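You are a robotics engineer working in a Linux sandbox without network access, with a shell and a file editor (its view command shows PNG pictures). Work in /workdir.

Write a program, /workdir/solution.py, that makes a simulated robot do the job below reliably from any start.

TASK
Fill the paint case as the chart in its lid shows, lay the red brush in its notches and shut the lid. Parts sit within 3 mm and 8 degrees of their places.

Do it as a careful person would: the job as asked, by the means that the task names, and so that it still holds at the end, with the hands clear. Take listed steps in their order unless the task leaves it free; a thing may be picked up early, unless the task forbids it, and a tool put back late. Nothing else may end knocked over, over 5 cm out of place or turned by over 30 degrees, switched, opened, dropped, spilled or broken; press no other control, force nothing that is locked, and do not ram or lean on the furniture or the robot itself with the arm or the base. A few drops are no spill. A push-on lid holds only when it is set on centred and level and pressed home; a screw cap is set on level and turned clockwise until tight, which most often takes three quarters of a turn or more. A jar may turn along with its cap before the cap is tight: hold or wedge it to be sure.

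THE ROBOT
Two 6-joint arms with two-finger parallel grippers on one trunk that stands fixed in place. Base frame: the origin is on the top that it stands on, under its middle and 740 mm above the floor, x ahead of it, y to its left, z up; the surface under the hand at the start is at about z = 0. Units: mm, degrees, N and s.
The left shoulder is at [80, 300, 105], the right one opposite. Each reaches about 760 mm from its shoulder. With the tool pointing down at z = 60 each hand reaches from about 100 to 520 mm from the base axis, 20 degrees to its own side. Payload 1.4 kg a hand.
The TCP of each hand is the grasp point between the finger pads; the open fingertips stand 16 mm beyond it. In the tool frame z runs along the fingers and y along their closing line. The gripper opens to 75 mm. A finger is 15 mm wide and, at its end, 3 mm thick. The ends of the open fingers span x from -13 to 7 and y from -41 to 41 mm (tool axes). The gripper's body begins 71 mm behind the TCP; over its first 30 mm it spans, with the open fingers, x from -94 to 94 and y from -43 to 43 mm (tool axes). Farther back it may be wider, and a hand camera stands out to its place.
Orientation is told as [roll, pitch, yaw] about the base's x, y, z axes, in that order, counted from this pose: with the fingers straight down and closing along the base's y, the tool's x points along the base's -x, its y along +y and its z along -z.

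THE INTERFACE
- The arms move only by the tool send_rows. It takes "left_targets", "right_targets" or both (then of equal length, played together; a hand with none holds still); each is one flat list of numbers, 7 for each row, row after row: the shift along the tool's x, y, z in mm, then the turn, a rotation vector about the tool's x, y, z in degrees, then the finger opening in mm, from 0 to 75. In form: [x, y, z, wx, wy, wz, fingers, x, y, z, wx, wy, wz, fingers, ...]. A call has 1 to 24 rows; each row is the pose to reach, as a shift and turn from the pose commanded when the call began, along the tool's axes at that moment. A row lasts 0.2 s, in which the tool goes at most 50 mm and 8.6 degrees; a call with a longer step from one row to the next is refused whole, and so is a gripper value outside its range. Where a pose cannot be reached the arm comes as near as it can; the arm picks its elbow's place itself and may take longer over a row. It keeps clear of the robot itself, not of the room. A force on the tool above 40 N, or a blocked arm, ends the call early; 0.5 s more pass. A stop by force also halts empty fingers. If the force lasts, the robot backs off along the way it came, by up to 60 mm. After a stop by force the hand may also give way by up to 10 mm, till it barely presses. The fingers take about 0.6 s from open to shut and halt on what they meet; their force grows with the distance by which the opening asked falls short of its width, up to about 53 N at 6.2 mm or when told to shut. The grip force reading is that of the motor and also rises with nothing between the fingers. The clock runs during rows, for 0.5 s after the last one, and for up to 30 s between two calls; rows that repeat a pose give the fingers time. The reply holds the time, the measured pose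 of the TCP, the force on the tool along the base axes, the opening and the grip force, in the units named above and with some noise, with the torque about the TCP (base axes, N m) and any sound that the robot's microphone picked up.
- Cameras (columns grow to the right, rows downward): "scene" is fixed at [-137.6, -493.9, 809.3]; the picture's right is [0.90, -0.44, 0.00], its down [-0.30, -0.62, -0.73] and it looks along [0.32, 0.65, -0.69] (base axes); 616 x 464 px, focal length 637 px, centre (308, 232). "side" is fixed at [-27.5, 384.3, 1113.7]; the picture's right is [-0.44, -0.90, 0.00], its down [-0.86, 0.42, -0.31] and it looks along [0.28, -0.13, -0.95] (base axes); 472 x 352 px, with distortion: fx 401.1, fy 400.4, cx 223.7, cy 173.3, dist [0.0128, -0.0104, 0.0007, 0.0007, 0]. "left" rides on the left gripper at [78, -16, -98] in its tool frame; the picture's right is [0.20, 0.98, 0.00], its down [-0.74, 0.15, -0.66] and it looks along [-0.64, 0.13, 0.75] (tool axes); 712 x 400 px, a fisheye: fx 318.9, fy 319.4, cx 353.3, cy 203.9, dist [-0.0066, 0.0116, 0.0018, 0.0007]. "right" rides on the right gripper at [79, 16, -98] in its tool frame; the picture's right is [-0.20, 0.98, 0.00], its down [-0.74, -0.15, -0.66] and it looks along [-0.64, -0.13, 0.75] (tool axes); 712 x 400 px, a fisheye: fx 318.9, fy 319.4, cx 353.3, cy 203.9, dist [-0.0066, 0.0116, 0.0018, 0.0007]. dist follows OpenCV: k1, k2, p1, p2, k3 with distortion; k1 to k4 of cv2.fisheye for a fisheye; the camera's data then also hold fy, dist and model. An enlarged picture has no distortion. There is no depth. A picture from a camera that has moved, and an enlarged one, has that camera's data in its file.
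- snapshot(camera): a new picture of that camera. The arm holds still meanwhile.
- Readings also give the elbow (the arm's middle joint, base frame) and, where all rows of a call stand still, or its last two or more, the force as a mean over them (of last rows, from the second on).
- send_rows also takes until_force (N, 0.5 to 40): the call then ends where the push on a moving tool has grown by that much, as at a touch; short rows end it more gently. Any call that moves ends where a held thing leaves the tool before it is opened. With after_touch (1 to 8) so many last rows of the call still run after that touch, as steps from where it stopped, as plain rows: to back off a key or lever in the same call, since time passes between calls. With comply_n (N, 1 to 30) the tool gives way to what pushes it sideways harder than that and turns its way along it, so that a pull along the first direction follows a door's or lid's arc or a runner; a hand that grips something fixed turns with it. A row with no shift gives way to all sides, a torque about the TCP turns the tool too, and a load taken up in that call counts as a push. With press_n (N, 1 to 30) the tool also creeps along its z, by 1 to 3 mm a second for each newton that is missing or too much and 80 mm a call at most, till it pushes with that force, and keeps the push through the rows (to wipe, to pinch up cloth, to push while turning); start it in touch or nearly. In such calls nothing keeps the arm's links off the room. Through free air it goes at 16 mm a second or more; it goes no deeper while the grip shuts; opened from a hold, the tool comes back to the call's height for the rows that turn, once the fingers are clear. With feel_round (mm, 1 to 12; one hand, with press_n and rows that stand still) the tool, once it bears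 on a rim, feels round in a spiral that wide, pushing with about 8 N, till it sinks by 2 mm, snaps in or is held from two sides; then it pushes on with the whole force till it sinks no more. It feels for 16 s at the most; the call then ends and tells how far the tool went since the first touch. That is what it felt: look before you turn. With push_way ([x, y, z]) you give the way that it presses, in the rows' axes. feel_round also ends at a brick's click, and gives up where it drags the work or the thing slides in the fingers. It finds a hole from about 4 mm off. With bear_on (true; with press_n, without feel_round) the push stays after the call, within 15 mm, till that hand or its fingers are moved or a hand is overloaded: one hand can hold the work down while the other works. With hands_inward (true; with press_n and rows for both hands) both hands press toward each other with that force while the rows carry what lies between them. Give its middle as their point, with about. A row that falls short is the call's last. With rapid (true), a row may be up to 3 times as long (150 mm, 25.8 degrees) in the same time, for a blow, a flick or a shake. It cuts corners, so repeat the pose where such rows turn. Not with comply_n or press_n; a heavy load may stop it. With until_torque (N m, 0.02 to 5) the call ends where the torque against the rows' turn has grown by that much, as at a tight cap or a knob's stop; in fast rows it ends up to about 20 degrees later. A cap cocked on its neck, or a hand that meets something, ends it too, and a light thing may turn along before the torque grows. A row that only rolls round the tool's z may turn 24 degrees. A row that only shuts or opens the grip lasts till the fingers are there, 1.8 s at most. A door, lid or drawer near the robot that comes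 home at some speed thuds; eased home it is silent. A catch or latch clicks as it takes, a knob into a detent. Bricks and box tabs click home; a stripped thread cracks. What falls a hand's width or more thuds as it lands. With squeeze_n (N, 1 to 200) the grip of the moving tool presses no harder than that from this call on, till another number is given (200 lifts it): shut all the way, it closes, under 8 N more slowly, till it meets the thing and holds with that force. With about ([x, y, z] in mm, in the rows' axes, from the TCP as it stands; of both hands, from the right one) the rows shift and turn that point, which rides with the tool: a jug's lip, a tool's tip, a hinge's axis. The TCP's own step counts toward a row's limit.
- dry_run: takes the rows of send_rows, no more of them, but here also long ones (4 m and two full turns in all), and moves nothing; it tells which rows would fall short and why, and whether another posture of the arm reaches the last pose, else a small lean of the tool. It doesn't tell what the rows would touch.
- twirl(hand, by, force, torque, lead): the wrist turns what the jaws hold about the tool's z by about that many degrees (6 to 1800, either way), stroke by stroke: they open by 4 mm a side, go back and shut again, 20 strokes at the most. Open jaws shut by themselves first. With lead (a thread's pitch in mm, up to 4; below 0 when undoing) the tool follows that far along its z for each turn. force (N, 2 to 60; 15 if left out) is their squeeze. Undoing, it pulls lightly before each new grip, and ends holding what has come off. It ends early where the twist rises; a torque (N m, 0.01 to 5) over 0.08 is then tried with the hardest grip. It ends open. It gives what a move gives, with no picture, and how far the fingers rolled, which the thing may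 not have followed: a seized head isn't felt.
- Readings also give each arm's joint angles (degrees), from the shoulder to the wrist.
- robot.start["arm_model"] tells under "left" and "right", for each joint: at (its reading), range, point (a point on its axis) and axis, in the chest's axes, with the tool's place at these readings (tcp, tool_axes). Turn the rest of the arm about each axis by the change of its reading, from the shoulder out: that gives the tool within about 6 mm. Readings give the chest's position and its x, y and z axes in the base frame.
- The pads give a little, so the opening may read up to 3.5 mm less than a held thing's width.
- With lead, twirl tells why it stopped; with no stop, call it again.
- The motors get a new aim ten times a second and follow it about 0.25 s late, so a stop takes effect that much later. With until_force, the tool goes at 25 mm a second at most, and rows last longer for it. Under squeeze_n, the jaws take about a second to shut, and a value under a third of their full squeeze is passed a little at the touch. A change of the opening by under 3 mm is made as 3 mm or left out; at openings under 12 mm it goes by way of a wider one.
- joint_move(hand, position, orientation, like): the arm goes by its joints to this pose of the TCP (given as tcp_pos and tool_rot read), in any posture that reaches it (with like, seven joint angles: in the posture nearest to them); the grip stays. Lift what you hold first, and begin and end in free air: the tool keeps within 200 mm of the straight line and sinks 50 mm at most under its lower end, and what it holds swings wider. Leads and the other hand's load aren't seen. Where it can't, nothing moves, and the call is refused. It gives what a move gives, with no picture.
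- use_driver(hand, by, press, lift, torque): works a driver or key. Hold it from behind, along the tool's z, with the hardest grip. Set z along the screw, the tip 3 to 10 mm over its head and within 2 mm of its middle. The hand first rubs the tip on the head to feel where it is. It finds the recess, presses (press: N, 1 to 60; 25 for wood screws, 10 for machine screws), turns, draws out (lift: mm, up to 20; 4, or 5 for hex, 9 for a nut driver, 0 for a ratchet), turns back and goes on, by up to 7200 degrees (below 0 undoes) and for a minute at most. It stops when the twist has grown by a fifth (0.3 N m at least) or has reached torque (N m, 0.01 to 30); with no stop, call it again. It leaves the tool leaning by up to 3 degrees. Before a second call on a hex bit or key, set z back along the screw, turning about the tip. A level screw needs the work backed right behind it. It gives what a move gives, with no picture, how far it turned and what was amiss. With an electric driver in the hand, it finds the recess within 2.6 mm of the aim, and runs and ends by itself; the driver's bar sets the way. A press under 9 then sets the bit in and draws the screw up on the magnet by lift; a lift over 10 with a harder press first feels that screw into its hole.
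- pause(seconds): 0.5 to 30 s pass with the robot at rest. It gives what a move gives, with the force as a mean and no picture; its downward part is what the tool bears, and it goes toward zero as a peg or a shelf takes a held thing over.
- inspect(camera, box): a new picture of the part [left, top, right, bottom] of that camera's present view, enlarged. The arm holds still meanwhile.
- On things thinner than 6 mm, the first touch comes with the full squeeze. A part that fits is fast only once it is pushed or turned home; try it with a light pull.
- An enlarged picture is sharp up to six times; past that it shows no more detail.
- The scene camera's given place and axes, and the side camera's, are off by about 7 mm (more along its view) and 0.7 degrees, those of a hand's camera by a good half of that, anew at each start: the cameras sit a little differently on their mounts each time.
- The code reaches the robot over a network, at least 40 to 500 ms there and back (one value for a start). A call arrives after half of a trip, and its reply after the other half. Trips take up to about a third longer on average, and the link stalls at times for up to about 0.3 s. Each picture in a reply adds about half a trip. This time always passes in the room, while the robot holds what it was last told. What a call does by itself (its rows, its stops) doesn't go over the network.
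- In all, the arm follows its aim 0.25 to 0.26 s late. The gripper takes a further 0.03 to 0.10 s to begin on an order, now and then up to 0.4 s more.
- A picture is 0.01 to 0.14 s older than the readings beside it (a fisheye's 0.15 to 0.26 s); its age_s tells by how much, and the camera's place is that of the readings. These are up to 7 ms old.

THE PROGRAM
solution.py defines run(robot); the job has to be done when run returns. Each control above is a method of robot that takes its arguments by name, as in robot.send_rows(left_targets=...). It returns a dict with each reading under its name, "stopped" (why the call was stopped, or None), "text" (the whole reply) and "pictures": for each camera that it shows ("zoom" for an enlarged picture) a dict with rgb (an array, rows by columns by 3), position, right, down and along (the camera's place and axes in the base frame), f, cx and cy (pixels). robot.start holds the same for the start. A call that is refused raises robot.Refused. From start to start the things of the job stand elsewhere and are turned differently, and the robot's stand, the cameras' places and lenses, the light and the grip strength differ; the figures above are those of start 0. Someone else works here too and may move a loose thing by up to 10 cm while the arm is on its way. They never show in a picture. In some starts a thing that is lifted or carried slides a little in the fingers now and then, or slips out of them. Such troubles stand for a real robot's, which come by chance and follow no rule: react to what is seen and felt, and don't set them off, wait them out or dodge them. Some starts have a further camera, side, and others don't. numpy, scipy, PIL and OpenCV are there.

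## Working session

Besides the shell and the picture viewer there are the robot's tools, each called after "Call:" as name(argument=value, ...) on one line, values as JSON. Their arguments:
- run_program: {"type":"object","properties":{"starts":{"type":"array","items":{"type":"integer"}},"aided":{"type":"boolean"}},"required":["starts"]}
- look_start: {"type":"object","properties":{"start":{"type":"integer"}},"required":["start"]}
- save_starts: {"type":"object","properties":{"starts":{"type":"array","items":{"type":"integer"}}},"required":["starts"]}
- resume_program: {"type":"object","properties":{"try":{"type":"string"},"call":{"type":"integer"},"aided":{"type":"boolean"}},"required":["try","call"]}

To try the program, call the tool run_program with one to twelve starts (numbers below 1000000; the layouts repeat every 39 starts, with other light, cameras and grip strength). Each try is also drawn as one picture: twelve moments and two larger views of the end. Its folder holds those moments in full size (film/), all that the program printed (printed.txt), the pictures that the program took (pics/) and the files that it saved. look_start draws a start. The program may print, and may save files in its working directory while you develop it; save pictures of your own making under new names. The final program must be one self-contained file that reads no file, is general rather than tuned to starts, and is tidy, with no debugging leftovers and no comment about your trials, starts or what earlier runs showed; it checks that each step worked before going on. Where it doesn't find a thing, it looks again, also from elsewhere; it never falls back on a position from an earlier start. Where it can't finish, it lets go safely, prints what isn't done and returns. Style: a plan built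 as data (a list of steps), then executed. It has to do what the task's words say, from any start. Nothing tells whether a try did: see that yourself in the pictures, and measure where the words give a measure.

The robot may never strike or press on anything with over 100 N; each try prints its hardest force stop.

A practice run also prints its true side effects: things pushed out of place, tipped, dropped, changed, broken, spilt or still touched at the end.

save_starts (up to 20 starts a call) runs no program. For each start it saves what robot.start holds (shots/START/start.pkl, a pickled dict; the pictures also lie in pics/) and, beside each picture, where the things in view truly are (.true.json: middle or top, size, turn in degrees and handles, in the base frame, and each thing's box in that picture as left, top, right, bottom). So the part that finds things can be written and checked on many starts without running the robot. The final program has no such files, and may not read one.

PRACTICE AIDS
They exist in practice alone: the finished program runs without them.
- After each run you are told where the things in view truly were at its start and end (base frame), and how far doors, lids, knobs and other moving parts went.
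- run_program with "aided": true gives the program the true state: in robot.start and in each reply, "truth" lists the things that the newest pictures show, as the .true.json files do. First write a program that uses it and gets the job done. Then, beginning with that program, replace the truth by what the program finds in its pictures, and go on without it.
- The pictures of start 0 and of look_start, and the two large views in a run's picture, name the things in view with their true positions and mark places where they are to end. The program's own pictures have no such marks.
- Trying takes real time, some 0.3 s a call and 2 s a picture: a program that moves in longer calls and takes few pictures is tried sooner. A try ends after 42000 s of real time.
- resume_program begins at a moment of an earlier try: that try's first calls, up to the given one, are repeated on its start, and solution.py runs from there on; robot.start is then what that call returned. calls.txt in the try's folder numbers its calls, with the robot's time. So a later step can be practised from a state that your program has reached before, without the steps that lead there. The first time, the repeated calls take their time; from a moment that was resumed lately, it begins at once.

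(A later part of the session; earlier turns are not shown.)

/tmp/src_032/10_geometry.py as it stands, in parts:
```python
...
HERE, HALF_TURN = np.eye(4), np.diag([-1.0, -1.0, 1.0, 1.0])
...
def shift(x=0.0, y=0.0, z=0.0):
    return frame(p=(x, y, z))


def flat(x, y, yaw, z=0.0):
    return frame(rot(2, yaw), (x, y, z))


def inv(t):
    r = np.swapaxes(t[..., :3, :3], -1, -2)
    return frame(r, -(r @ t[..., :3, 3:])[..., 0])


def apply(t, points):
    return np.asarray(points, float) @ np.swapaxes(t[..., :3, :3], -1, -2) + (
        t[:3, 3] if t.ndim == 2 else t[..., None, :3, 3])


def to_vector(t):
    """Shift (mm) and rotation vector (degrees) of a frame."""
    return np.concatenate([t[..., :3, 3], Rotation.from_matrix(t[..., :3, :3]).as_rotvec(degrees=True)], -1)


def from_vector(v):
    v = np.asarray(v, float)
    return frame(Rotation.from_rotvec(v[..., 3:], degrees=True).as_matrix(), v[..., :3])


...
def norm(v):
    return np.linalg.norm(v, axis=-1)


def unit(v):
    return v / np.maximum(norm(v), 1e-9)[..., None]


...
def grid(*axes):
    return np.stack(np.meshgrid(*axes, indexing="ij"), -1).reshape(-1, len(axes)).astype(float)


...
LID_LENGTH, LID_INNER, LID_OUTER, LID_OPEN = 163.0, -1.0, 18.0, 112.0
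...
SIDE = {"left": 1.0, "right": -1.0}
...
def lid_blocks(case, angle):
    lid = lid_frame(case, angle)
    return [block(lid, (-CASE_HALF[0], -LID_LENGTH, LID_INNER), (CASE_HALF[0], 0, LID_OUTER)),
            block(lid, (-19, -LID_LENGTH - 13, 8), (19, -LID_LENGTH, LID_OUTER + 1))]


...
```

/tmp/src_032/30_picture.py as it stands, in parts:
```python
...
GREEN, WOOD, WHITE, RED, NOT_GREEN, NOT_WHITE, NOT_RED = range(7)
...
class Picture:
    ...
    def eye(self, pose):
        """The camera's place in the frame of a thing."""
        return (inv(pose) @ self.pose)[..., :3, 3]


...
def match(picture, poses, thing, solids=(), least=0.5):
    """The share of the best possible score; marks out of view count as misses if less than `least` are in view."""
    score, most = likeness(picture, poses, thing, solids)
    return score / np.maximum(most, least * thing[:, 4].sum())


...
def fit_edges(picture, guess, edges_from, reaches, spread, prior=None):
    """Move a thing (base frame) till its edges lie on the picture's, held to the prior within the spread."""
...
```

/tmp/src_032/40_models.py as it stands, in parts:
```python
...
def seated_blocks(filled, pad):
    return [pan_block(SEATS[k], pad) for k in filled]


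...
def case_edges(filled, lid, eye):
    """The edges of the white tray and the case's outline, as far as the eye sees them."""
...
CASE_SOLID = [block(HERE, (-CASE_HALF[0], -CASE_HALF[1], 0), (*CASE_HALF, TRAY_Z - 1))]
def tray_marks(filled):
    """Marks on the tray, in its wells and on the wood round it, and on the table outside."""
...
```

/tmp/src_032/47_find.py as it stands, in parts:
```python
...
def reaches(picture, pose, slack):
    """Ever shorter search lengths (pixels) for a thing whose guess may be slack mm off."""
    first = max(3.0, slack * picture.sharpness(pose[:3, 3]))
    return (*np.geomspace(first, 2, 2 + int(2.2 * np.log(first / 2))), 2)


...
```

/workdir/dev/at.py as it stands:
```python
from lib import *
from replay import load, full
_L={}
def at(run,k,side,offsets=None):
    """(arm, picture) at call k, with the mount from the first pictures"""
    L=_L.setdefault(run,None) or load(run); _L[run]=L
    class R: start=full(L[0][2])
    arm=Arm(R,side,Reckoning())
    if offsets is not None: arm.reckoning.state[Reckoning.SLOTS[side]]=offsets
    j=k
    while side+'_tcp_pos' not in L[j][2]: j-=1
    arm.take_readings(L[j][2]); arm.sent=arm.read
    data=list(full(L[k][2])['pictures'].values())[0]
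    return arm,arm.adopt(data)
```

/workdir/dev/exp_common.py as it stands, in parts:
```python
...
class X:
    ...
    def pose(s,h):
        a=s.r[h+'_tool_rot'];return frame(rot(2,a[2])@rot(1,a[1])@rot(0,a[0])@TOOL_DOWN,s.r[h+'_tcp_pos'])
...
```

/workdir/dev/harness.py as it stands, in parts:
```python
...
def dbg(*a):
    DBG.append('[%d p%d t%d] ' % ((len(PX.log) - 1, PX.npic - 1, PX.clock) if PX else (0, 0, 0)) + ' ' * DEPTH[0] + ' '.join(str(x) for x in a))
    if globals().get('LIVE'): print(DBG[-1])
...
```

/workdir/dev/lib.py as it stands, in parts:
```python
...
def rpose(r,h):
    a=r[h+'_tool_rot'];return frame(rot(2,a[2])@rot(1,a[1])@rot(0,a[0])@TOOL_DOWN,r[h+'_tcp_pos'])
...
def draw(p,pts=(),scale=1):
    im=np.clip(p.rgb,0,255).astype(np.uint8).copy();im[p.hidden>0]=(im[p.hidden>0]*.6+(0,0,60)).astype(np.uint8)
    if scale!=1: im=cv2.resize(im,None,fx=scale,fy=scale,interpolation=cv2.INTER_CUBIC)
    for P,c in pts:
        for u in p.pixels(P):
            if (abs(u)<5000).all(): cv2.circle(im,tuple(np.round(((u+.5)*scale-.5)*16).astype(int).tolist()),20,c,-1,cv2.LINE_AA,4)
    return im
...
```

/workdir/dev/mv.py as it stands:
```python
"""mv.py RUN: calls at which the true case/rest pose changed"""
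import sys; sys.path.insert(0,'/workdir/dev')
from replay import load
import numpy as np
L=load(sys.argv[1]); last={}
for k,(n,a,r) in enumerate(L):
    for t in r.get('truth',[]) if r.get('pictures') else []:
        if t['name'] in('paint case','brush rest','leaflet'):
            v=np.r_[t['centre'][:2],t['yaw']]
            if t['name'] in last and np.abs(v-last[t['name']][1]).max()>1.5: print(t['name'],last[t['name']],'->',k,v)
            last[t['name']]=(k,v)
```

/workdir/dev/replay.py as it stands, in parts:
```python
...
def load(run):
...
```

```bash
cd /workdir/dev; cat > t37.py <<'E'
from lib import *
import glob
np.set_printoptions(precision=1,suppress=True)
R=[]
for f in sorted(glob.glob('/workdir/runs/0[23]*/log.pkl')):
  L=pickle.load(open(f,'rb')); rr=L[0][2]; D={s:[] for s in SIDE}
  for k,(n,a,r) in enumerate(L):
    if n=='send_rows': rr=r
    elif k and a.get('camera') in SIDE and 'left_tcp_pos' in rr:
        s=a['camera']; p=list(r['pictures'].values())[0]; D[s].append((k,rpose(rr,s),np.array(p['position'],float),rr[s+'_joint angles']))
  for s,d in D.items():
    if len(d)<15: continue
    T=np.array([x[1] for x in d]); y=np.array([x[2] for x in d])-T[:,:3,3]
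    A=np.concatenate([T[:,:3,:3],np.tile(np.eye(3),(len(d),1,1))],2).reshape(-1,6)
    e=norm((A@np.linalg.lstsq(A,y.ravel(),rcond=None)[0]).reshape(-1,3)-y)
    R+=[(x[3][3],x[3][1],v,f[14:-8],x[0],s) for x,v in zip(d,e)]
E=np.array([r[:3] for r in R])
for lo,hi in zip((0,25,30,35,40,45,50,60,80),(25,30,35,40,45,50,60,80,180)):
    m=(E[:,0]>=lo)&(E[:,0]<hi); print(lo,hi,m.sum(),np.round(np.percentile(E[m,2],[50,90,100]),1) if m.any() else '')
for r in sorted(R,key=lambda r:-r[2])[:14]: print(np.round(r[:3],1),*r[3:])
E
python t37.py
```

```text
0 25 10 [0.7 1.4 3.6]
25 30 21 [1.1 3.3 3.7]
30 35 17 [0.3 0.6 2.8]
35 40 45 [0.3 0.7 2.2]
40 45 80 [0.3 0.5 1.1]
45 50 63 [0.3 0.4 0.6]
50 60 200 [0.3 0.5 1.8]
60 80 683 [0.3 0.4 1.4]
80 180 3446 [0.3 0.4 2.3]
[25.9 58.1  3.7] 027_start40 381 right
[25.9 58.1  3.7] 027_start40 380 right
[24.9 65.5  3.6] 030_start71 318 right
[25.3 62.   3.3] 032_start57 43 right
[25.9 58.1  2.9] 027_start40 382 right
[33.9 56.4  2.8] 031_start81 113 left
[25.6 52.   2.5] 032_start57 61 right
[26.9 55.2  2.4] 027_start40 454 right
[108.7  15.8   2.3] 032_start56 326 right
[35.2 60.   2.2] 032_start56 320 right
[56.  47.6  1.8] 025_start63 97 right
[59.2 35.   1.7] 027_start40 658 left
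[26.9 55.2  1.4] 027_start40 456 right
[26.9 55.2  1.4] 027_start40 455 right
```

```bash
cd /workdir; sed -n 1,62p src/47_find.py; sed -n 72,148p src/40_models.py; for s in 41 56; do grep -B4 'Moved the case' runs/032_start$s/dbg.txt | grep -E 'gaps|Moved' | cut -c1-125; done
```

```text
# ---------------------------------------------------------------------------
# Finding things in a picture
# ---------------------------------------------------------------------------

NEAR_STAGES = [moves(15, 3, 4, 2), moves(2, 1, 1, 1)]
FINE_STAGES = [moves(4, 4, 3, 3), moves(3, 1, 2, 1)]
ON_TABLE = (9, 9, 4, 3, 3, 6)
TABLE_SHADE, RIM_SHADE, PAINT_SHEEN, PAPER = 0.74, 1.15, 0.06, (1.02, 0.92, 0.86)
CLOSE = 3.2
LEANS = from_vector([(0, 0, 0, x, y, 0) for x, y in ((0, 0), (16, 0), (-16, 0), (0, 16), (0, -16))])


def reaches(picture, pose, slack):
    """Ever shorter search lengths (pixels) for a thing whose guess may be slack mm off."""
    first = max(3.0, slack * picture.sharpness(pose[:3, 3]))
    return (*np.geomspace(first, 2, 2 + int(2.2 * np.log(first / 2))), 2)


def level_frames(points, yaws=(0,)):
    return frame(rot(2, np.asarray(yaws, float))[None], np.asarray(points)[:, None]).reshape(-1, 4, 4)


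def peaks(poses, values, least, apart, most):
    """The best poses that score at least so much and lie well apart."""
    values, best = values.copy(), []
    while len(best) < most and len(values) and values.max() >= least:
        best.append(poses[values.argmax()])
        values[norm(poses[:, :2, 3] - best[-1][:2, 3]) < apart] = -np.inf
    return best


def scored(score, poses, batch=3000):
    return np.concatenate([score(poses[k:k + batch]) for k in range(0, len(poses), batch)] + [[]])


def fit_case(picture, guess, filled, lid, slack=3.0):
    """The case's fit near a guess, or None if the picture does not bear it out."""
    fit = fit_edges(picture, guess, lambda eye: case_edges(filled, lid, eye), reaches(picture, guess, slack), [9] * 6)
    if fit.share < 0.62 or fit.found < 70 or tilt_of(fit.pose) > 9 or abs(fit.pose[2, 3]) > 30:
        return None
    thing, solids = tray_marks(filled), CASE_SOLID + lid_blocks(HERE, lid) + seated_blocks(filled, 1.0)
    thing = thing[(thing[:, 3] != WOOD) | (unit(picture.eye(fit.pose) - thing[:, :3])[:, 2] > 0.5)]
    return fit if match(picture, fit.pose[None], thing, solids, 0.15)[0] > 0.45 else None


def find_case(picture, guesses, stages, filled, lid):
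    """Search for the case from a set of level guesses."""
    thing, solids = tray_marks(filled), CASE_SOLID + lid_blocks(HERE, lid)[:1]
    thing = thing[in_sight(thing[:, :3], picture.eye(guesses[len(guesses) // 2]), seated_blocks(filled, 0.5))]

    def score(poses):
        return likeness(picture, poses, thing, solids)[0]

    if len(guesses) > 300:
        guesses = guesses[np.argsort(scored(lambda poses: likeness(picture, poses, thing[::5])[0], guesses))[-300:]]
    starts = [*seek(score, guesses, stages, 4), *guesses[:len(guesses) == 1]]
    fits = [fit_case(picture, pose, filled, lid, 5.0) for pose in starts]
    return max(filter(None, fits), key=lambda fit: fit.found * fit.share, default=None)


    return [pan_block(SEATS[k], pad) for k in filled]


def well_edges(x, y):
    """The upper edges of a well's four walls."""
    half = np.r_[WELL_HALF, 0]
    rows = []
    for inward in FOUR_WAYS:
        middle, along = (x, y, TRAY_Z) - inward * half, np.cross(inward, (0, 0, 1)) * half
        rows.append(edge_points(middle - along, middle + along, inward, 4, WHITE_ENDS))
    return np.vstack(rows)


WELL_EDGES = [well_edges(*well) for well in WELLS]


def case_edges(filled, lid, eye):
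    """The edges of the white tray and the case's outline, as far as the eye sees them."""
    rows = []
    for k in set(range(len(WELLS))) - set(filled):
        top, foot = WELL_EDGES[k].copy(), WELL_EDGES[k].copy()
        top[:, 2] -= 0.15 * (((eye - top[:, :3]) * top[:, 6:9]).sum(1) > 0)
        foot[:, 2] = FLOOR_Z
        mouth = foot[:, :3] + (eye - foot[:, :3]) * (TRAY_Z - FLOOR_Z) / (eye[2] - FLOOR_Z)
        rows += [top, foot[(np.abs(mouth[:, :2] - WELLS[k]) < np.subtract(WELL_HALF, 0.8)).all(1)]]
    side, front, back = TRAY
    rows += [edge_points((s * side, front, TRAY_Z), (s * side, back, TRAY_Z), (s, 0, 0), 4, WHITE_ENDS) for s in (-1, 1)]
    rows.append(edge_points((-side, back, TRAY_Z), (side, back, TRAY_Z), (0, 1, 0), 4, WHITE_ENDS))
    heights = (TRAY_Z, FLOOR_Z) if front - eye[1] > 0.15 * eye[2] else (TRAY_Z,)
    rows += [edge_points((-side, front, z), (side, front, z), (0, -1, 0), 4 * len(heights), WHITE_ENDS) for z in heights]
    rim = outline((-CASE_HALF[0], -CASE_HALF[1], TRAY_Z - 11), (*CASE_HALF, TRAY_Z + 0.5), 1.0, eye, 8, WOOD_ENDS)
    edges = np.vstack(rows + [rim[rim[:, 1] < CASE_HALF[1] - 5]])
    covers = seated_blocks(filled, 1.5) + [Box(b.pose, b.half, 1.5) for b in notch_blocks(HERE)]
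    rows = [edges[in_sight(edges[:, :3], eye, covers)]]
    for seat in SEATS[list(filled), :3, 3]:
        rows.append(paint_edges(eye - seat, 7) + np.r_[seat, np.zeros(7)])
    edges = np.vstack(rows)
    return edges[in_sight(edges[:, :3], eye, lid_blocks(HERE, lid))]


def finger_edges(opening):
    """The outline of the open fingers' ends as the hand's camera sees it."""
    rows = []
    for s in (1, -1):
        inner = s * opening / 2
        rows += [edge_points((6.8, inner + s * 2.0, 15), (6.8, inner + s * 7.4, -12), (1, s, 0), 1.5, DARK_ENDS),
                 edge_points((-5.3, inner, 15), (-26.5, inner, -11.5), (-1, -s, 0), 2, DARK_ENDS),
                 edge_points((4, inner, 15.5), (-5, inner, 15.2), (0, -s, 0), 1, DARK_ENDS),
                 edge_points((6.8, inner + s * 1.1, 14.7), (6.8, inner + s * 2.1, 14.7), (1, 0, 1), 0.2, DARK_ENDS)]
    return np.vstack(rows)


CASE_SOLID = [block(HERE, (-CASE_HALF[0], -CASE_HALF[1], 0), (*CASE_HALF, TRAY_Z - 1))]


def tray_marks(filled):
    """Marks on the tray, in its wells and on the wood round it, and on the table outside."""
    side, front, back = TRAY
    bars = [(35.0 * k + 1.5 * np.sign(k) * (abs(k) == 3), y, TRAY_Z) for k in range(-3, 4) for y in (-24, -4, 32, 52)]
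    bands = grid(np.linspace(-105, 105, 13), (-36.5, 14, 67), (TRAY_Z,))
    wells = [(x + dx, y + dy, TRAY_Z - 1) for k, (x, y) in enumerate(WELLS) if k not in filled
             for dx, dy in grid((-6, 6), (-11, 11))]
    paints = [np.r_[WELLS[k], FLOOR_Z + PAN[2] + 1.1] + at for k in filled for at in grid((-8, 8), (-14, 14), (0,))]
    channel = grid((-100, -75, -55, -20, 0, 20, 55, 75, 100), (-52, -66), (TRAY_Z - 1,))
    outside = loop(CASE_HALF[0] + 16, CASE_HALF[1] + 16, 0, 25)
    return np.vstack([marks(bars, WHITE), marks(bands, WHITE), marks(wells, WOOD), marks(paints, NOT_WHITE, 0.7, 0.3),
                      marks(channel, WOOD),
                      marks(loop(side + 3.5, back + 3.5, TRAY_Z, 25), WOOD),
                      marks(outside[outside[:, 1] < CASE_HALF[1]], GREEN, 0.4, 0.8)])


def shut_edges(eye):
    return outline((-CASE_HALF[0], -CASE_HALF[1], 0), (*CASE_HALF, HINGE[2] + LID_OUTER), 1.0, eye, 4, WOOD_ENDS)


SHUT_MARKS = np.vstack([marks(grid(np.linspace(-116, 116, 14), np.linspace(-74, 74, 9), (HINGE[2] + LID_OUTER + 1,)), WOOD),
                        marks(loop(CASE_HALF[0] + 7, CASE_HALF[1] + 7, HINGE[2] + LID_OUTER, 10), GREEN, 1.0, 0.3)])
[322 p128 t738]   gaps [-1.6  6.4] h 27.6 pan [-2.   5.9 27.9  1.   0.2 -0.3] held [ 7.5 -0.1 21.1] 
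[324 p129 t744]   gaps [2.3 2.4] h 5.4 pan [ 1.7  1.9  7.9  4.1 -5.9  0.1] held [ 7.6 -0.2 21. ] 
[329 p130 t752]   !! Moved the case was not where it had been
[334 p133 t759]   gaps [-1.  -0.6] h 25.2 pan [-1.5 -1.1 25.6  1.  -0.2  0. ] held [ 8.  -0.  20.5] 
[336 p134 t765]   gaps [5.2 2.9] h 6.5 pan [ 4.4  2.4  8.7  3.4 -5.7  0.6] held [ 7.7 -0.1 21. ] 
[338 p135 t768]   !! Moved the case was not where it had been
[421 p164 t960]   gaps [3.  0.3] h 6.7 pan [ 2.3 -0.3  9.1  3.9 -5.7 -0. ] held [ 9.5  0.  25. ] 
[423 p165 t965]   gaps [3.2 2.8] h 3.0 pan [ 2.4  2.2  5.7  4.5 -5.8  0.4] held [ 9.5  0.  25.1] 
[426 p166 t970]   gaps [0.3 1.2] h -0.4 pan [-0.5  0.6  2.6  5.  -6.8  0.1] held [ 9.5  0.  25.1] sunk
[428 p167 t973]   !! Moved the case was not where it had been
[433 p170 t980]   gaps [1.1 1.2] h 24.5 pan [ 0.6  0.7 24.7  0.6 -0.1  0.2] held [ 9.5  0.1 25. ] 
[435 p171 t985]   gaps [2.  0.9] h 6.9 pan [ 1.3  0.4  9.2  3.6 -5.6  0.3] held [ 9.5  0.  25. ] 
[437 p172 t989]   gaps [3.4 3. ] h 2.3 pan [ 2.7  2.4  5.   4.8 -5.6  0.1] held [ 9.4  0.  25.2] 
[442 p173 t997]   !! Moved the case was not where it had been
[320 p128 t516]   !! Moved the case was not where it had been
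[322 p129 t520]   !! Moved the case was not where it had been
[376 p154 t630]    !! Moved the case was not where it had been
[555 p222 t904]   gaps [-3.7  2.6] h 24.3 pan [ 4.5  2.3 24.5  0.2  0.3 -0.8] held [ 7.7  0.3 23.8] 
[557 p223 t908]   !! Moved the case was not where it had been
[562 p226 t913]   gaps [-2.1  3.5] h 27.1 pan [ 2.6  3.  27.2 -0.3  0.8  0. ] held [ 7.6  0.3 23.9] 
[564 p227 t917]   gaps [-1.6  0.2] h 2.0 pan [ 2.5 -0.2  4.3  4.4  4.3 -0.9] held [ 9.8  0.  21. ] 
[566 p228 t920]   !! Moved the case was not where it had been
[662 p264 t1073]   gaps [3.8 4.9] h 4.2 pan [ 3.2 -4.3  6.9 -4.4 -6.2  0.1] held [13.1 -0.6 29.1] 
[664 p265 t1075]   gaps [1.6 2.4] h 3.7 pan [ 0.9 -1.9  6.3 -4.3 -5.6 -0.3] held [12.9 -0.6 29.3] 
[667 p266 t1079]   gaps [-2.5 -3.6] h -2.0 pan [-3.2  4.1  0.4 -4.2 -5.7 -0.3] held [12.9 -0.6 29.3] sunk
[669 p267 t1080]   !! Moved the case was not where it had been
```

```bash
cd /workdir/dev; cat > t38.py <<'E'
from at import *
import re
np.set_printoptions(precision=1,suppress=True)
ims=[]
for run,k,side,nf in (('32_41',329,'left',8),('32_41',428,'left',10),('32_56',557,'right',10),('32_56',566,'right',10),('32_56',669,'right',11),('32_56',320,'right',6)):
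    T=open('/workdir/runs/0%s/dbg.txt'%run.replace('_','_start')).read().split('\n')
    if run=='32_56' and k in(557,566): side='left'
    l=[l for l in T if l and 'pic '+side in l and int(l[1:].split()[0])<k][-1]
    off=np.array(l[l.rindex('[')+1:l.rindex(']')].split(),float)
    arm,p=at(run,k,side,off)
    from at import _L
    t=[t for t in _L[run][k][2]['truth'] if t['name']=='paint case'][0]
    filled=dict.fromkeys(range(nf))
    guess=flat(*t['centre'][:2],t['yaw'])@shift(0,-2)
    best=None
    for g in from_vector(grid(np.arange(-24,25,8),np.arange(-24,25,8),(0,),(0,),(0,),(0,)))@guess:
        f=fit_edges(p,g,lambda eye: case_edges(filled,LID_OPEN,eye),reaches(p,g,5.),[9]*6)
        if best is None or f.found*f.share>best.found*best.share: best=f
    f=best; thing,solids=tray_marks(filled),CASE_SOLID+lid_blocks(HERE,LID_OPEN)+seated_blocks(filled,1.0)
    thing=thing[(thing[:,3]!=WOOD)|(unit(p.eye(f.pose)-thing[:,:3])[:,2]>0.5)]
    print(run,k,'share %.2f found %d'%(f.share,f.found),'off',to_vector(inv(guess)@f.pose),'match %.2f'%match(p,f.pose[None],thing,solids,0.15)[0],'eye',p.eye(f.pose),'sd',np.sqrt(np.diag(f.covariance)))
    im=draw(p,[(apply(f.pose,case_edges(filled,LID_OPEN,p.eye(f.pose))[:,:3]),(255,0,0))]); ims.append(cv2.resize(im[:im.shape[0]*2//3],(640,426)))
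cv2.imwrite('../view/m.png',np.vstack([np.hstack(ims[i:i+2]) for i in (0,2,4)])[...,::-1])
E
OMP_NUM_THREADS=1 python t38.py
```

```text
32_41 329 share 0.65 found 134 off [  4.5 -11.   -0.8  -0.6  -0.4  -0.5] match 0.03 eye [-153.1  -36.    39.1] sd [0.1 0.1 0.  0.  0.  0. ]
32_41 428 share 0.64 found 107 off [ 2.9 -7.7 -0.6 -0.2 -0.4  0.3] match 0.31 eye [-83.5 -36.3  44.3] sd [0.2 0.  0.1 0.  0.1 0. ]
32_56 557 share 0.77 found 235 off [ -9.4 -14.2   1.6  -0.    0.1   2. ] match 0.39 eye [178.1   3.1  68.1] sd [0.1 0.1 0.  0.  0.  0. ]
32_56 566 share 0.75 found 232 off [ -8.6 -14.    0.6  -0.    0.1   1.9] match 0.35 eye [176.3   5.4  67.5] sd [0.1 0.1 0.  0.  0.  0. ]
32_56 669 share 0.63 found 192 off [-10.4 -17.6   0.2   0.2  -0.1   1.6] match 0.22 eye [218.2 -24.8  46.8] sd [0.2 0.1 0.1 0.  0.  0. ]
32_56 320 share 0.58 found 90 off [ 10.8 -21.6   7.4  -1.2   3.1   1.3] match 0.72 eye [  8.  -29.8  81.9] sd [0.1 0.1 0.2 0.1 0.1 0.1]
```

View /workdir/view/m.png

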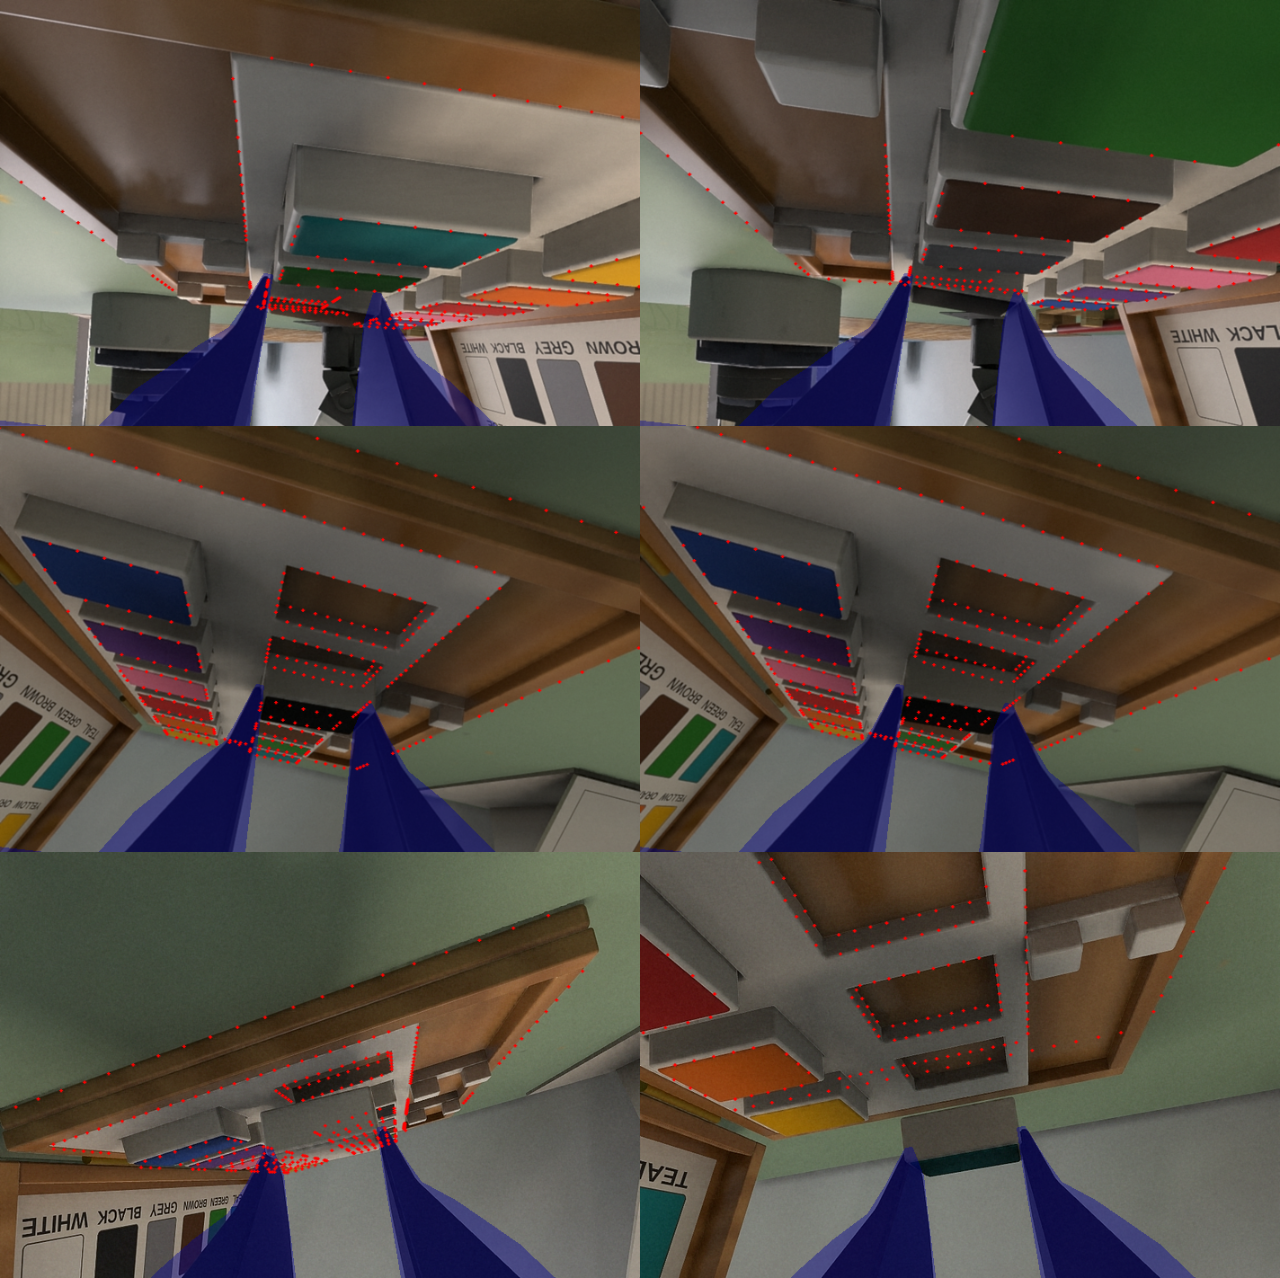

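```bash
cd /workdir; sed -n 120,200p src/30_picture.py; sed -n 205,260p src/30_picture.py
```

```text
    def hide_balls(self, centres, radii):
        """Mark what balls cover as hidden; their centres are given in the base frame."""
        local = apply(inv(self.pose), centres)
        for at, point, radius in zip(self.project(local), local, radii):
            if np.abs(at).max() < 3000 and point[2] > radius:
                size = self.focal[0] * (radius / (norm(point) if self.model == "fisheye" else point[2]) + self.skew)
                cv2.circle(self.hidden, (int(at[0]), int(at[1])), int(size), 1, -1)

    def sharpness(self, points):
        """Pixels to a millimetre at these points."""
        return self.focal[0] / norm(points - self.pose[:3, 3])

    def doubt(self, points):
        """How far off (mm) a point on the table may be placed by this picture."""
        way = self.pose[:3, 3] - points
        return 3 + self.slack + self.skew * norm(way) ** 2 / np.maximum(way[..., 2], 1)

    def eye(self, pose):
        """The camera's place in the frame of a thing."""
        return (inv(pose) @ self.pose)[..., :3, 3]


# ---------------------------------------------------------------------------
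# Rough search: a thing is a set of marks, rows of point, kind, gain if it matches and loss if not
# ---------------------------------------------------------------------------

def marks(points, kind, gain=1.0, loss=1.0):
    points = np.asarray(points, float).reshape(-1, 3)
    return np.hstack([points, np.tile((kind, gain, loss), (len(points), 1))])


def likeness(picture, poses, thing, solids=()):
    """For each pose in the base frame: the marks' score, and the most that those in view could score."""
    pixels = picture.project(apply(inv(picture.pose) @ poses, thing[:, :3]))
    shown = picture.shows(pixels, 0) & in_sight(thing[:, :3], picture.eye(poses)[..., None, :], solids)
    at = np.where(shown[..., None], pixels + 0.5, 0).astype(int)
    match = picture.kinds[thing[:, 3].astype(int), at[..., 1], at[..., 0]]
    return (shown * (match * (thing[:, 4] + thing[:, 5]) - thing[:, 5])).sum(-1), shown @ thing[:, 4]


def match(picture, poses, thing, solids=(), least=0.5):
    """The share of the best possible score; marks out of view count as misses if less than `least` are in view."""
    score, most = likeness(picture, poses, thing, solids)
    return score / np.maximum(most, least * thing[:, 4].sum())


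def moves(reach, step, turn, turn_step):
    """Level shifts and turns that fill a disc and a fan."""
    def both_ways(limit, stride):
        return stride * np.arange(-int(limit / stride), int(limit / stride) + 1)
    x, y, yaw = grid(both_ways(reach, step), both_ways(reach, step), both_ways(turn, turn_step)).T
    return frame(rot(2, yaw), np.column_stack([x, y, 0 * x]))[np.hypot(x, y) <= 1.2 * reach]


def seek(score, guess, stages, keep=1):
    """Search round the guess in ever finer stages of moves; the best poses, best first."""
    poses = guess.reshape(-1, 4, 4)
    for stage in stages:
        poses = (poses[:, None] @ stage).reshape(-1, 4, 4)
        values = np.concatenate([score(poses[k:k + 2000]) for k in range(0, len(poses), 2000)])
        stride = np.diff(np.unique(np.round(stage[:, 0, 3], 3)), append=np.inf)[0]
        best = []
        while len(best) < keep and values.max() > -np.inf:
            best.append(poses[values.argmax()])
            alike = np.abs(wrap(yaw_of(poses) - yaw_of(best[-1]))) < 25
            values[alike & (norm(poses[:, :2, 3] - best[-1][:2, 3]) < 2.5 * stride)] = -np.inf
        poses = np.array(best)
    return poses


# ---------------------------------------------------------------------------
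# Fine fit: a thing is a set of edges, rows of point, direction, outward direction and kind
# ---------------------------------------------------------------------------

ANY_EDGE, WHITE_ENDS, WHITE_BEGINS, WOOD_ENDS, DARK_ENDS, RED_ENDS = range(6)
EDGE_COLOURS = np.array([(0, 0, 0), (0.4, 0, -1.0), (0.25, 0.4, 0.35), (-0.8, 0.8, 0), (0.3, 0.4, 0.3),
                         (-0.45, 0.85, 0)], np.float32)


def edge_points(a, b, outward, step, kind):
    return np.hstack([points, np.tile(np.r_[unit(b - a), outward, kind], (count, 1))])


def outline(low, high, radius, eye, step, kind):
    """Edges along the silhouette of a box with rounded edges."""
    centre, half = np.add(high, low) / 2, np.subtract(high, low) / 2 - radius
    rows = [np.zeros((0, 10))]
    for axis in range(3):
        along, first, second = np.roll(np.eye(3), -axis, 0)
        for u, v in itertools.product((first, -first), (second, -second)):
            middle = centre + (u + v) * half
            if ((eye - middle) @ u > radius) != ((eye - middle) @ v > radius) and half[axis] > step:
                outward = unit(np.cross(along, eye - middle))
                outward *= np.sign(outward @ (u + v))
                middle = middle + radius * outward
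                rows.append(edge_points(middle - along * half, middle + along * half, outward, step, kind))
    return np.vstack(rows)


def find_edges(picture, pose, edges, reach):
    """Search across the edges of a thing (pose: thing to camera). Gives pixels, normals and weights."""
    at = picture.project(apply(pose, edges[:, :3]))
    along = unit(picture.project(apply(pose, edges[:, :3] + 0.3 * edges[:, 3:6])) - at)
    outward = picture.project(apply(pose, edges[:, :3] + 0.3 * edges[:, 6:9])) - at
    normal = along[:, ::-1] * (-1, 1)
    normal *= np.sign((normal * outward).sum(1))[:, None]
    offsets = np.arange(-np.ceil(reach) - 3, np.ceil(reach) + 3.1, 0.5)
    across = at[:, None] + offsets[:, None] * normal[:, None]
    values = sum(picture.sample(across + k * along[:, None]) for k in (-1.5, 0, 1.5)) / 3
    slope = ndimage.gaussian_filter1d(values, 2.0, axis=1, order=1)
    kind = edges[:, 9].astype(int)
    strength = (slope * EDGE_COLOURS[kind][:, None]).sum(2)
    size = norm(slope) / 2
    strength = np.where((kind == ANY_EDGE)[:, None] | (kind == WHITE_BEGINS)[:, None] & (strength > 0), size, strength)
    inner = strength[:, 1:-1]
    peak = (inner >= strength[:, :-2]) & (inner > strength[:, 2:]) & (np.abs(offsets[1:-1]) <= reach + 0.5)
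    score = np.where(peak, inner * np.exp(-0.5 * (offsets[1:-1] / reach) ** 2), 0)
    k, rows = score.argmax(1) + 1, np.arange(len(edges))
    left, middle, right = strength[rows, k - 1], strength[rows, k], strength[rows, k + 1]
    nudge = np.clip(0.5 * (left - right) / np.minimum(left - 2 * middle + right, -1e-6), -1, 1)
    found = at + (offsets[k] + 0.5 * nudge)[:, None] * normal
    weight = ramp(middle / (values.max((1, 2)) + 20), 0.005, 0.015) * (score.max(1) > 0)
    return found, normal, np.where(picture.shows(at, 4), weight * picture.shows(found, 4), np.nan)


@dataclass
class Fit:
    pose: np.ndarray
    found: float = 0.0
    shown: int = 0
    covariance: np.ndarray = None

    @property
    def share(self):
        return self.found / max(self.shown, 1)
```

```bash
cd /workdir
grep -E '^\[(7[45]|219|220|272|327|328|37[0-9]|38[0-4]) ' runs/032_start53/dbg.txt | cut -c1-140; echo; grep -E '!!|laid|lodged.*None|brush off|STOP|SOUND' runs/032_start{41,57,62,102}/dbg.txt | grep -v 'Moved the case' | sed -E 's/runs.032_start//; s/.dbg.txt//; s/ p[0-9]+ t[0-9]+\]/]/' | cut -c1-130
```

```text
[75 p35 t138]   pic left case None pans 10 as 10 chart 12 brush (6, -1) [-0.9  1.1 -0.6 -1.   1.2 -2.4]
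[75 p35 t138]   = left
[75 p35 t138]  steady left 
[75 p35 t138]  travel left (247 267 205 y170 t25) 
[219 p113 t375]    pic right case None pans 11 as 10 chart 12 brush (8, -1) [-0.7  0.3 -0.2 -0.8 -0.   1.4]
[219 p113 t375]    = right
[219 p113 t375]   steady right 
[219 p113 t375]   travel right (225 -395 130 y150 t10) 
[220 p113 t378]   leave_lid_open Fork(left -104 -1   30.0)
[220 p113 t378]    turn_lid Fork(left -104 -1   30.0) 112.0 
[272 p138 t469]    pic right case None pans 10 as 10 chart 12 brush (8, -1) [-0.6  0.3 -0.2 -0.8 -0.   1.4]
[272 p138 t469]    = right
[272 p138 t469]   steady right 
[272 p138 t469]   travel right (225 -395 130 y150 t10) 
[327 p163 t575]    pic right case None pans 10 as 10 chart 12 brush (8, -1) [-0.7  0.3 -0.2 -0.8 -0.   1.4]
[327 p163 t575]    = right
[327 p163 t575]   steady right 
[327 p163 t575]   travel right (225 -395 130 y150 t10) 
[328 p163 t578]   leave_lid_open Fork(left -104 -1   30.0)
[328 p163 t578]    turn_lid Fork(left -104 -1   30.0) 112.0 
[371 p187 t649]    turn_lid Fork(left -104 1   55.0) 95.0 
[374 p187 t657]    lid width 19.6
[374 p187 t657]    turn_lid Fork(left -104 1   55.0) 55.0 
[377 p187 t666]   view
[379 p188 t668]    pic right case None pans 11 as 11 chart 12 brush (8, -1) [-0.7  0.3 -0.2 -0.8 -0.   1.4]
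[379 p188 t668]    = right
[379 p188 t668]   move_aside pan(471 -217 0 y15 t0) = Move(19.8 right w24 (0 1 23 y90 t0) ->(218 -323 0 y-22 t0))
[379 p188 t668]   put_aside pan(471 -217 0 y15 t0) Move(19.8 right w24 (0 1 23 y90 t0) ->(218 -323 0 y-22 t0))
[379 p188 t668]    pick pan(471 -217 0 y15 t0) Move(19.8 right w24 (0 1 23 y90 t0) ->(218 -323 0 y-22 t0))
[379 p188 t668]     travel right (471 -216 83 y105 t0) 40.0 
[381 p189 t674]     pic right case None pans 11 as 11 chart 12 brush (8, -1) [-0.7  0.3 -0.2 -0.8 -0.   1.4]
[382 p190 t674]     colour [1.08 0.47 0.14] [1.22 0.53 0.16] 3.0203655475743125
[384 p191 t677]     colour [1.19 0.53 0.19] [1.08 0.47 0.14] 3.801752837716254
[384 p191 t677]     close [-0.2 -1.5 -0.2 -0.1 -0.1 -0.3] [-0.7  0.1 -0.3 -0.6  0.2  1.4]

41:[528]   brush off [-0.5  2.  30.7  0.5 -0.2 -0.2] held [ 1.5  0.3 11. ]
41:[530]   brush off [-1.9 -0.5 14.9  0.6  0.3 -0.1] held [ 1.5  0.3 11. ]
41:[532]   brush off [ 1.1 -1.   6.9  0.7  0.1 -0.1] held [ 1.5  0.2 11.1]
41:[536]    laid [  2.  -57.9  12.    0.3  -4.6  -1. ] [  1.1 -58.5  14.9  -0.   -0.   -0.5]
41:[536]    !! Setback the brush does not lie right in its notches
41:[551]   brush off [ 0.5  0.4 27.4  0.4 -6.4  0.7] held [-1.3 -0.1 12.1]
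41:[553]   brush off [-2.6 -0.9 15.3 -0.   1.4  0.2] held [-1.7 -0.1 12.4]
41:[555]   brush off [-2.4  1.1  8.7  0.1  8.5 -0.7] held [-4.1  0.  10.8]
41:[557]   brush off [-0.1 -0.1  9.5  0.2  0.4 -0.1] held [-4.1  0.1 10.7]
41:[562]    laid [  0.1 -57.1  15.8   0.1  -1.4  -0.5] [ -0.4 -57.2  15.2  -0.   -0.   -0.7]
41:[577]     SOUND heard: thud
57:[45]    !! Moved the pan was not where it had been
57:[89]   !! Awkward the lid cannot be held aside
57:[219]   !! Moved the pan was not where it had been
57:[457]   brush off [-4.9  0.8 30.4  0.7 -0.6 -0.1] held [-1.9 -0.1 11.4]
57:[459]   brush off [ 2.5 -0.7 12.2  0.6 -0.  -0.5] held [-1.8 -0.1 11.4]
57:[461]   brush off [-0.6 -1.1  8.7  0.5  0.3  0. ] held [-1.9 -0.1 11.3]
57:[467]    laid [  1.2 -58.1  17.2  -0.2  -4.3  -0.1] [  1.2 -58.1  17.2  -0.2  -4.3  -0.1]
57:[467]    !! Setback the brush does not lie right in its notches
57:[483]   brush off [ 0.9  0.6 29.2  0.2  0.5  0.5] held [-0.5  0.1 10.8]
57:[485]   brush off [-0.7  0.7 16.   0.6 -0.9 -0.8] held [-0.5  0.1 10.9]
57:[487]   brush off [-0.8 -0.1  8.5  0.7  0.1  0. ] held [-0.5  0.1 11. ]
57:[491]    laid [ -0.2 -58.   14.8   0.1   0.6   0.1] [ -0.3 -58.   14.8  -0.    0.    0.1]
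57:[507]     SOUND heard: thud
62:[123]    !! Moved the pan was not where it had been
62:[259]    !! Setback the pan does not sit in its well
62:[401]    !! Setback the pan does not sit in its well
62:[492]   brush off [-5.   1.2 29.6 -0.3 -0.4  0.1] held [-16.4  -0.4  24.3]
62:[494]   brush off [ 2.3  0.  12.8 -0.2 -0.1 -0.3] held [-16.5  -0.6  24.2]
62:[496]   brush off [-0.4 -0.3  8.9 -0.4 -0.1 -0.4] held [-16.5  -0.8  24.2]
62:[501]    laid [ -7.1 -54.9   7.4   0.2  -2.2  -0.9] [ -7.1 -54.9   7.4   0.2  -2.2  -0.9]
62:[501]    !! Setback the brush does not lie right in its notches
62:[528]   !! Moved the brush was not where it had been
62:[542]   brush off [ 1.3  0.9 28.6  0.   0.3 -0.8] held [ 0.1 -0.4 11. ]
62:[544]   brush off [-2.3 -2.  15.2 -0.7  0.1  0.4] held [ 0.1 -0.4 11.1]
62:[546]   brush off [-0.6  0.2  9.1 -0.7 -0.1  0.1] held [ 0.1 -0.4 11.1]
62:[551]    laid [  0.2 -56.8  17.1   0.   -0.1   0.2] [ -0.2 -57.   15.3  -0.    0.    0.2]
62:[566]     SOUND heard: thud
102:[328]   !! Awkward the pan cannot be put in as it is held
102:[433]     STOP send_rows stopped in row 7 (left hand): the held thing left the tool; the commanded pose is now the measured on
102:[433]     !! Setback stopped in row 7 (left hand): the held thing left the tool; the commanded pose is now the measured one
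102:[529]   !! Awkward the pan did not go into its well
102:[634]    STOP send_rows stopped in row 5 (left hand): the held thing left the tool; the commanded pose is now the measured one
102:[634]    !! Setback stopped in row 5 (left hand): the held thing left the tool; the commanded pose is now the measured one
102:[651]   brush off [ 2.2 -0.4 32.6 -0.3  1.8 -0.6] held [-0.9 -0.1 14.5]
102:[653]   brush off [-1.  -2.6 14.9 -0.4  0.4 -0. ] held [-1.2 -0.1 14.7]
102:[655]   brush off [-0.1  0.3  7.8 -0.4 -0.1 -0. ] held [-1.1 -0.2 14.6]
102:[660]    laid [  2.2 -55.8  16.4  -0.1   0.5   0.4] [  1.8 -56.2  15.2  -0.    0.1   0.6]
102:[675]     SOUND heard: thud
```

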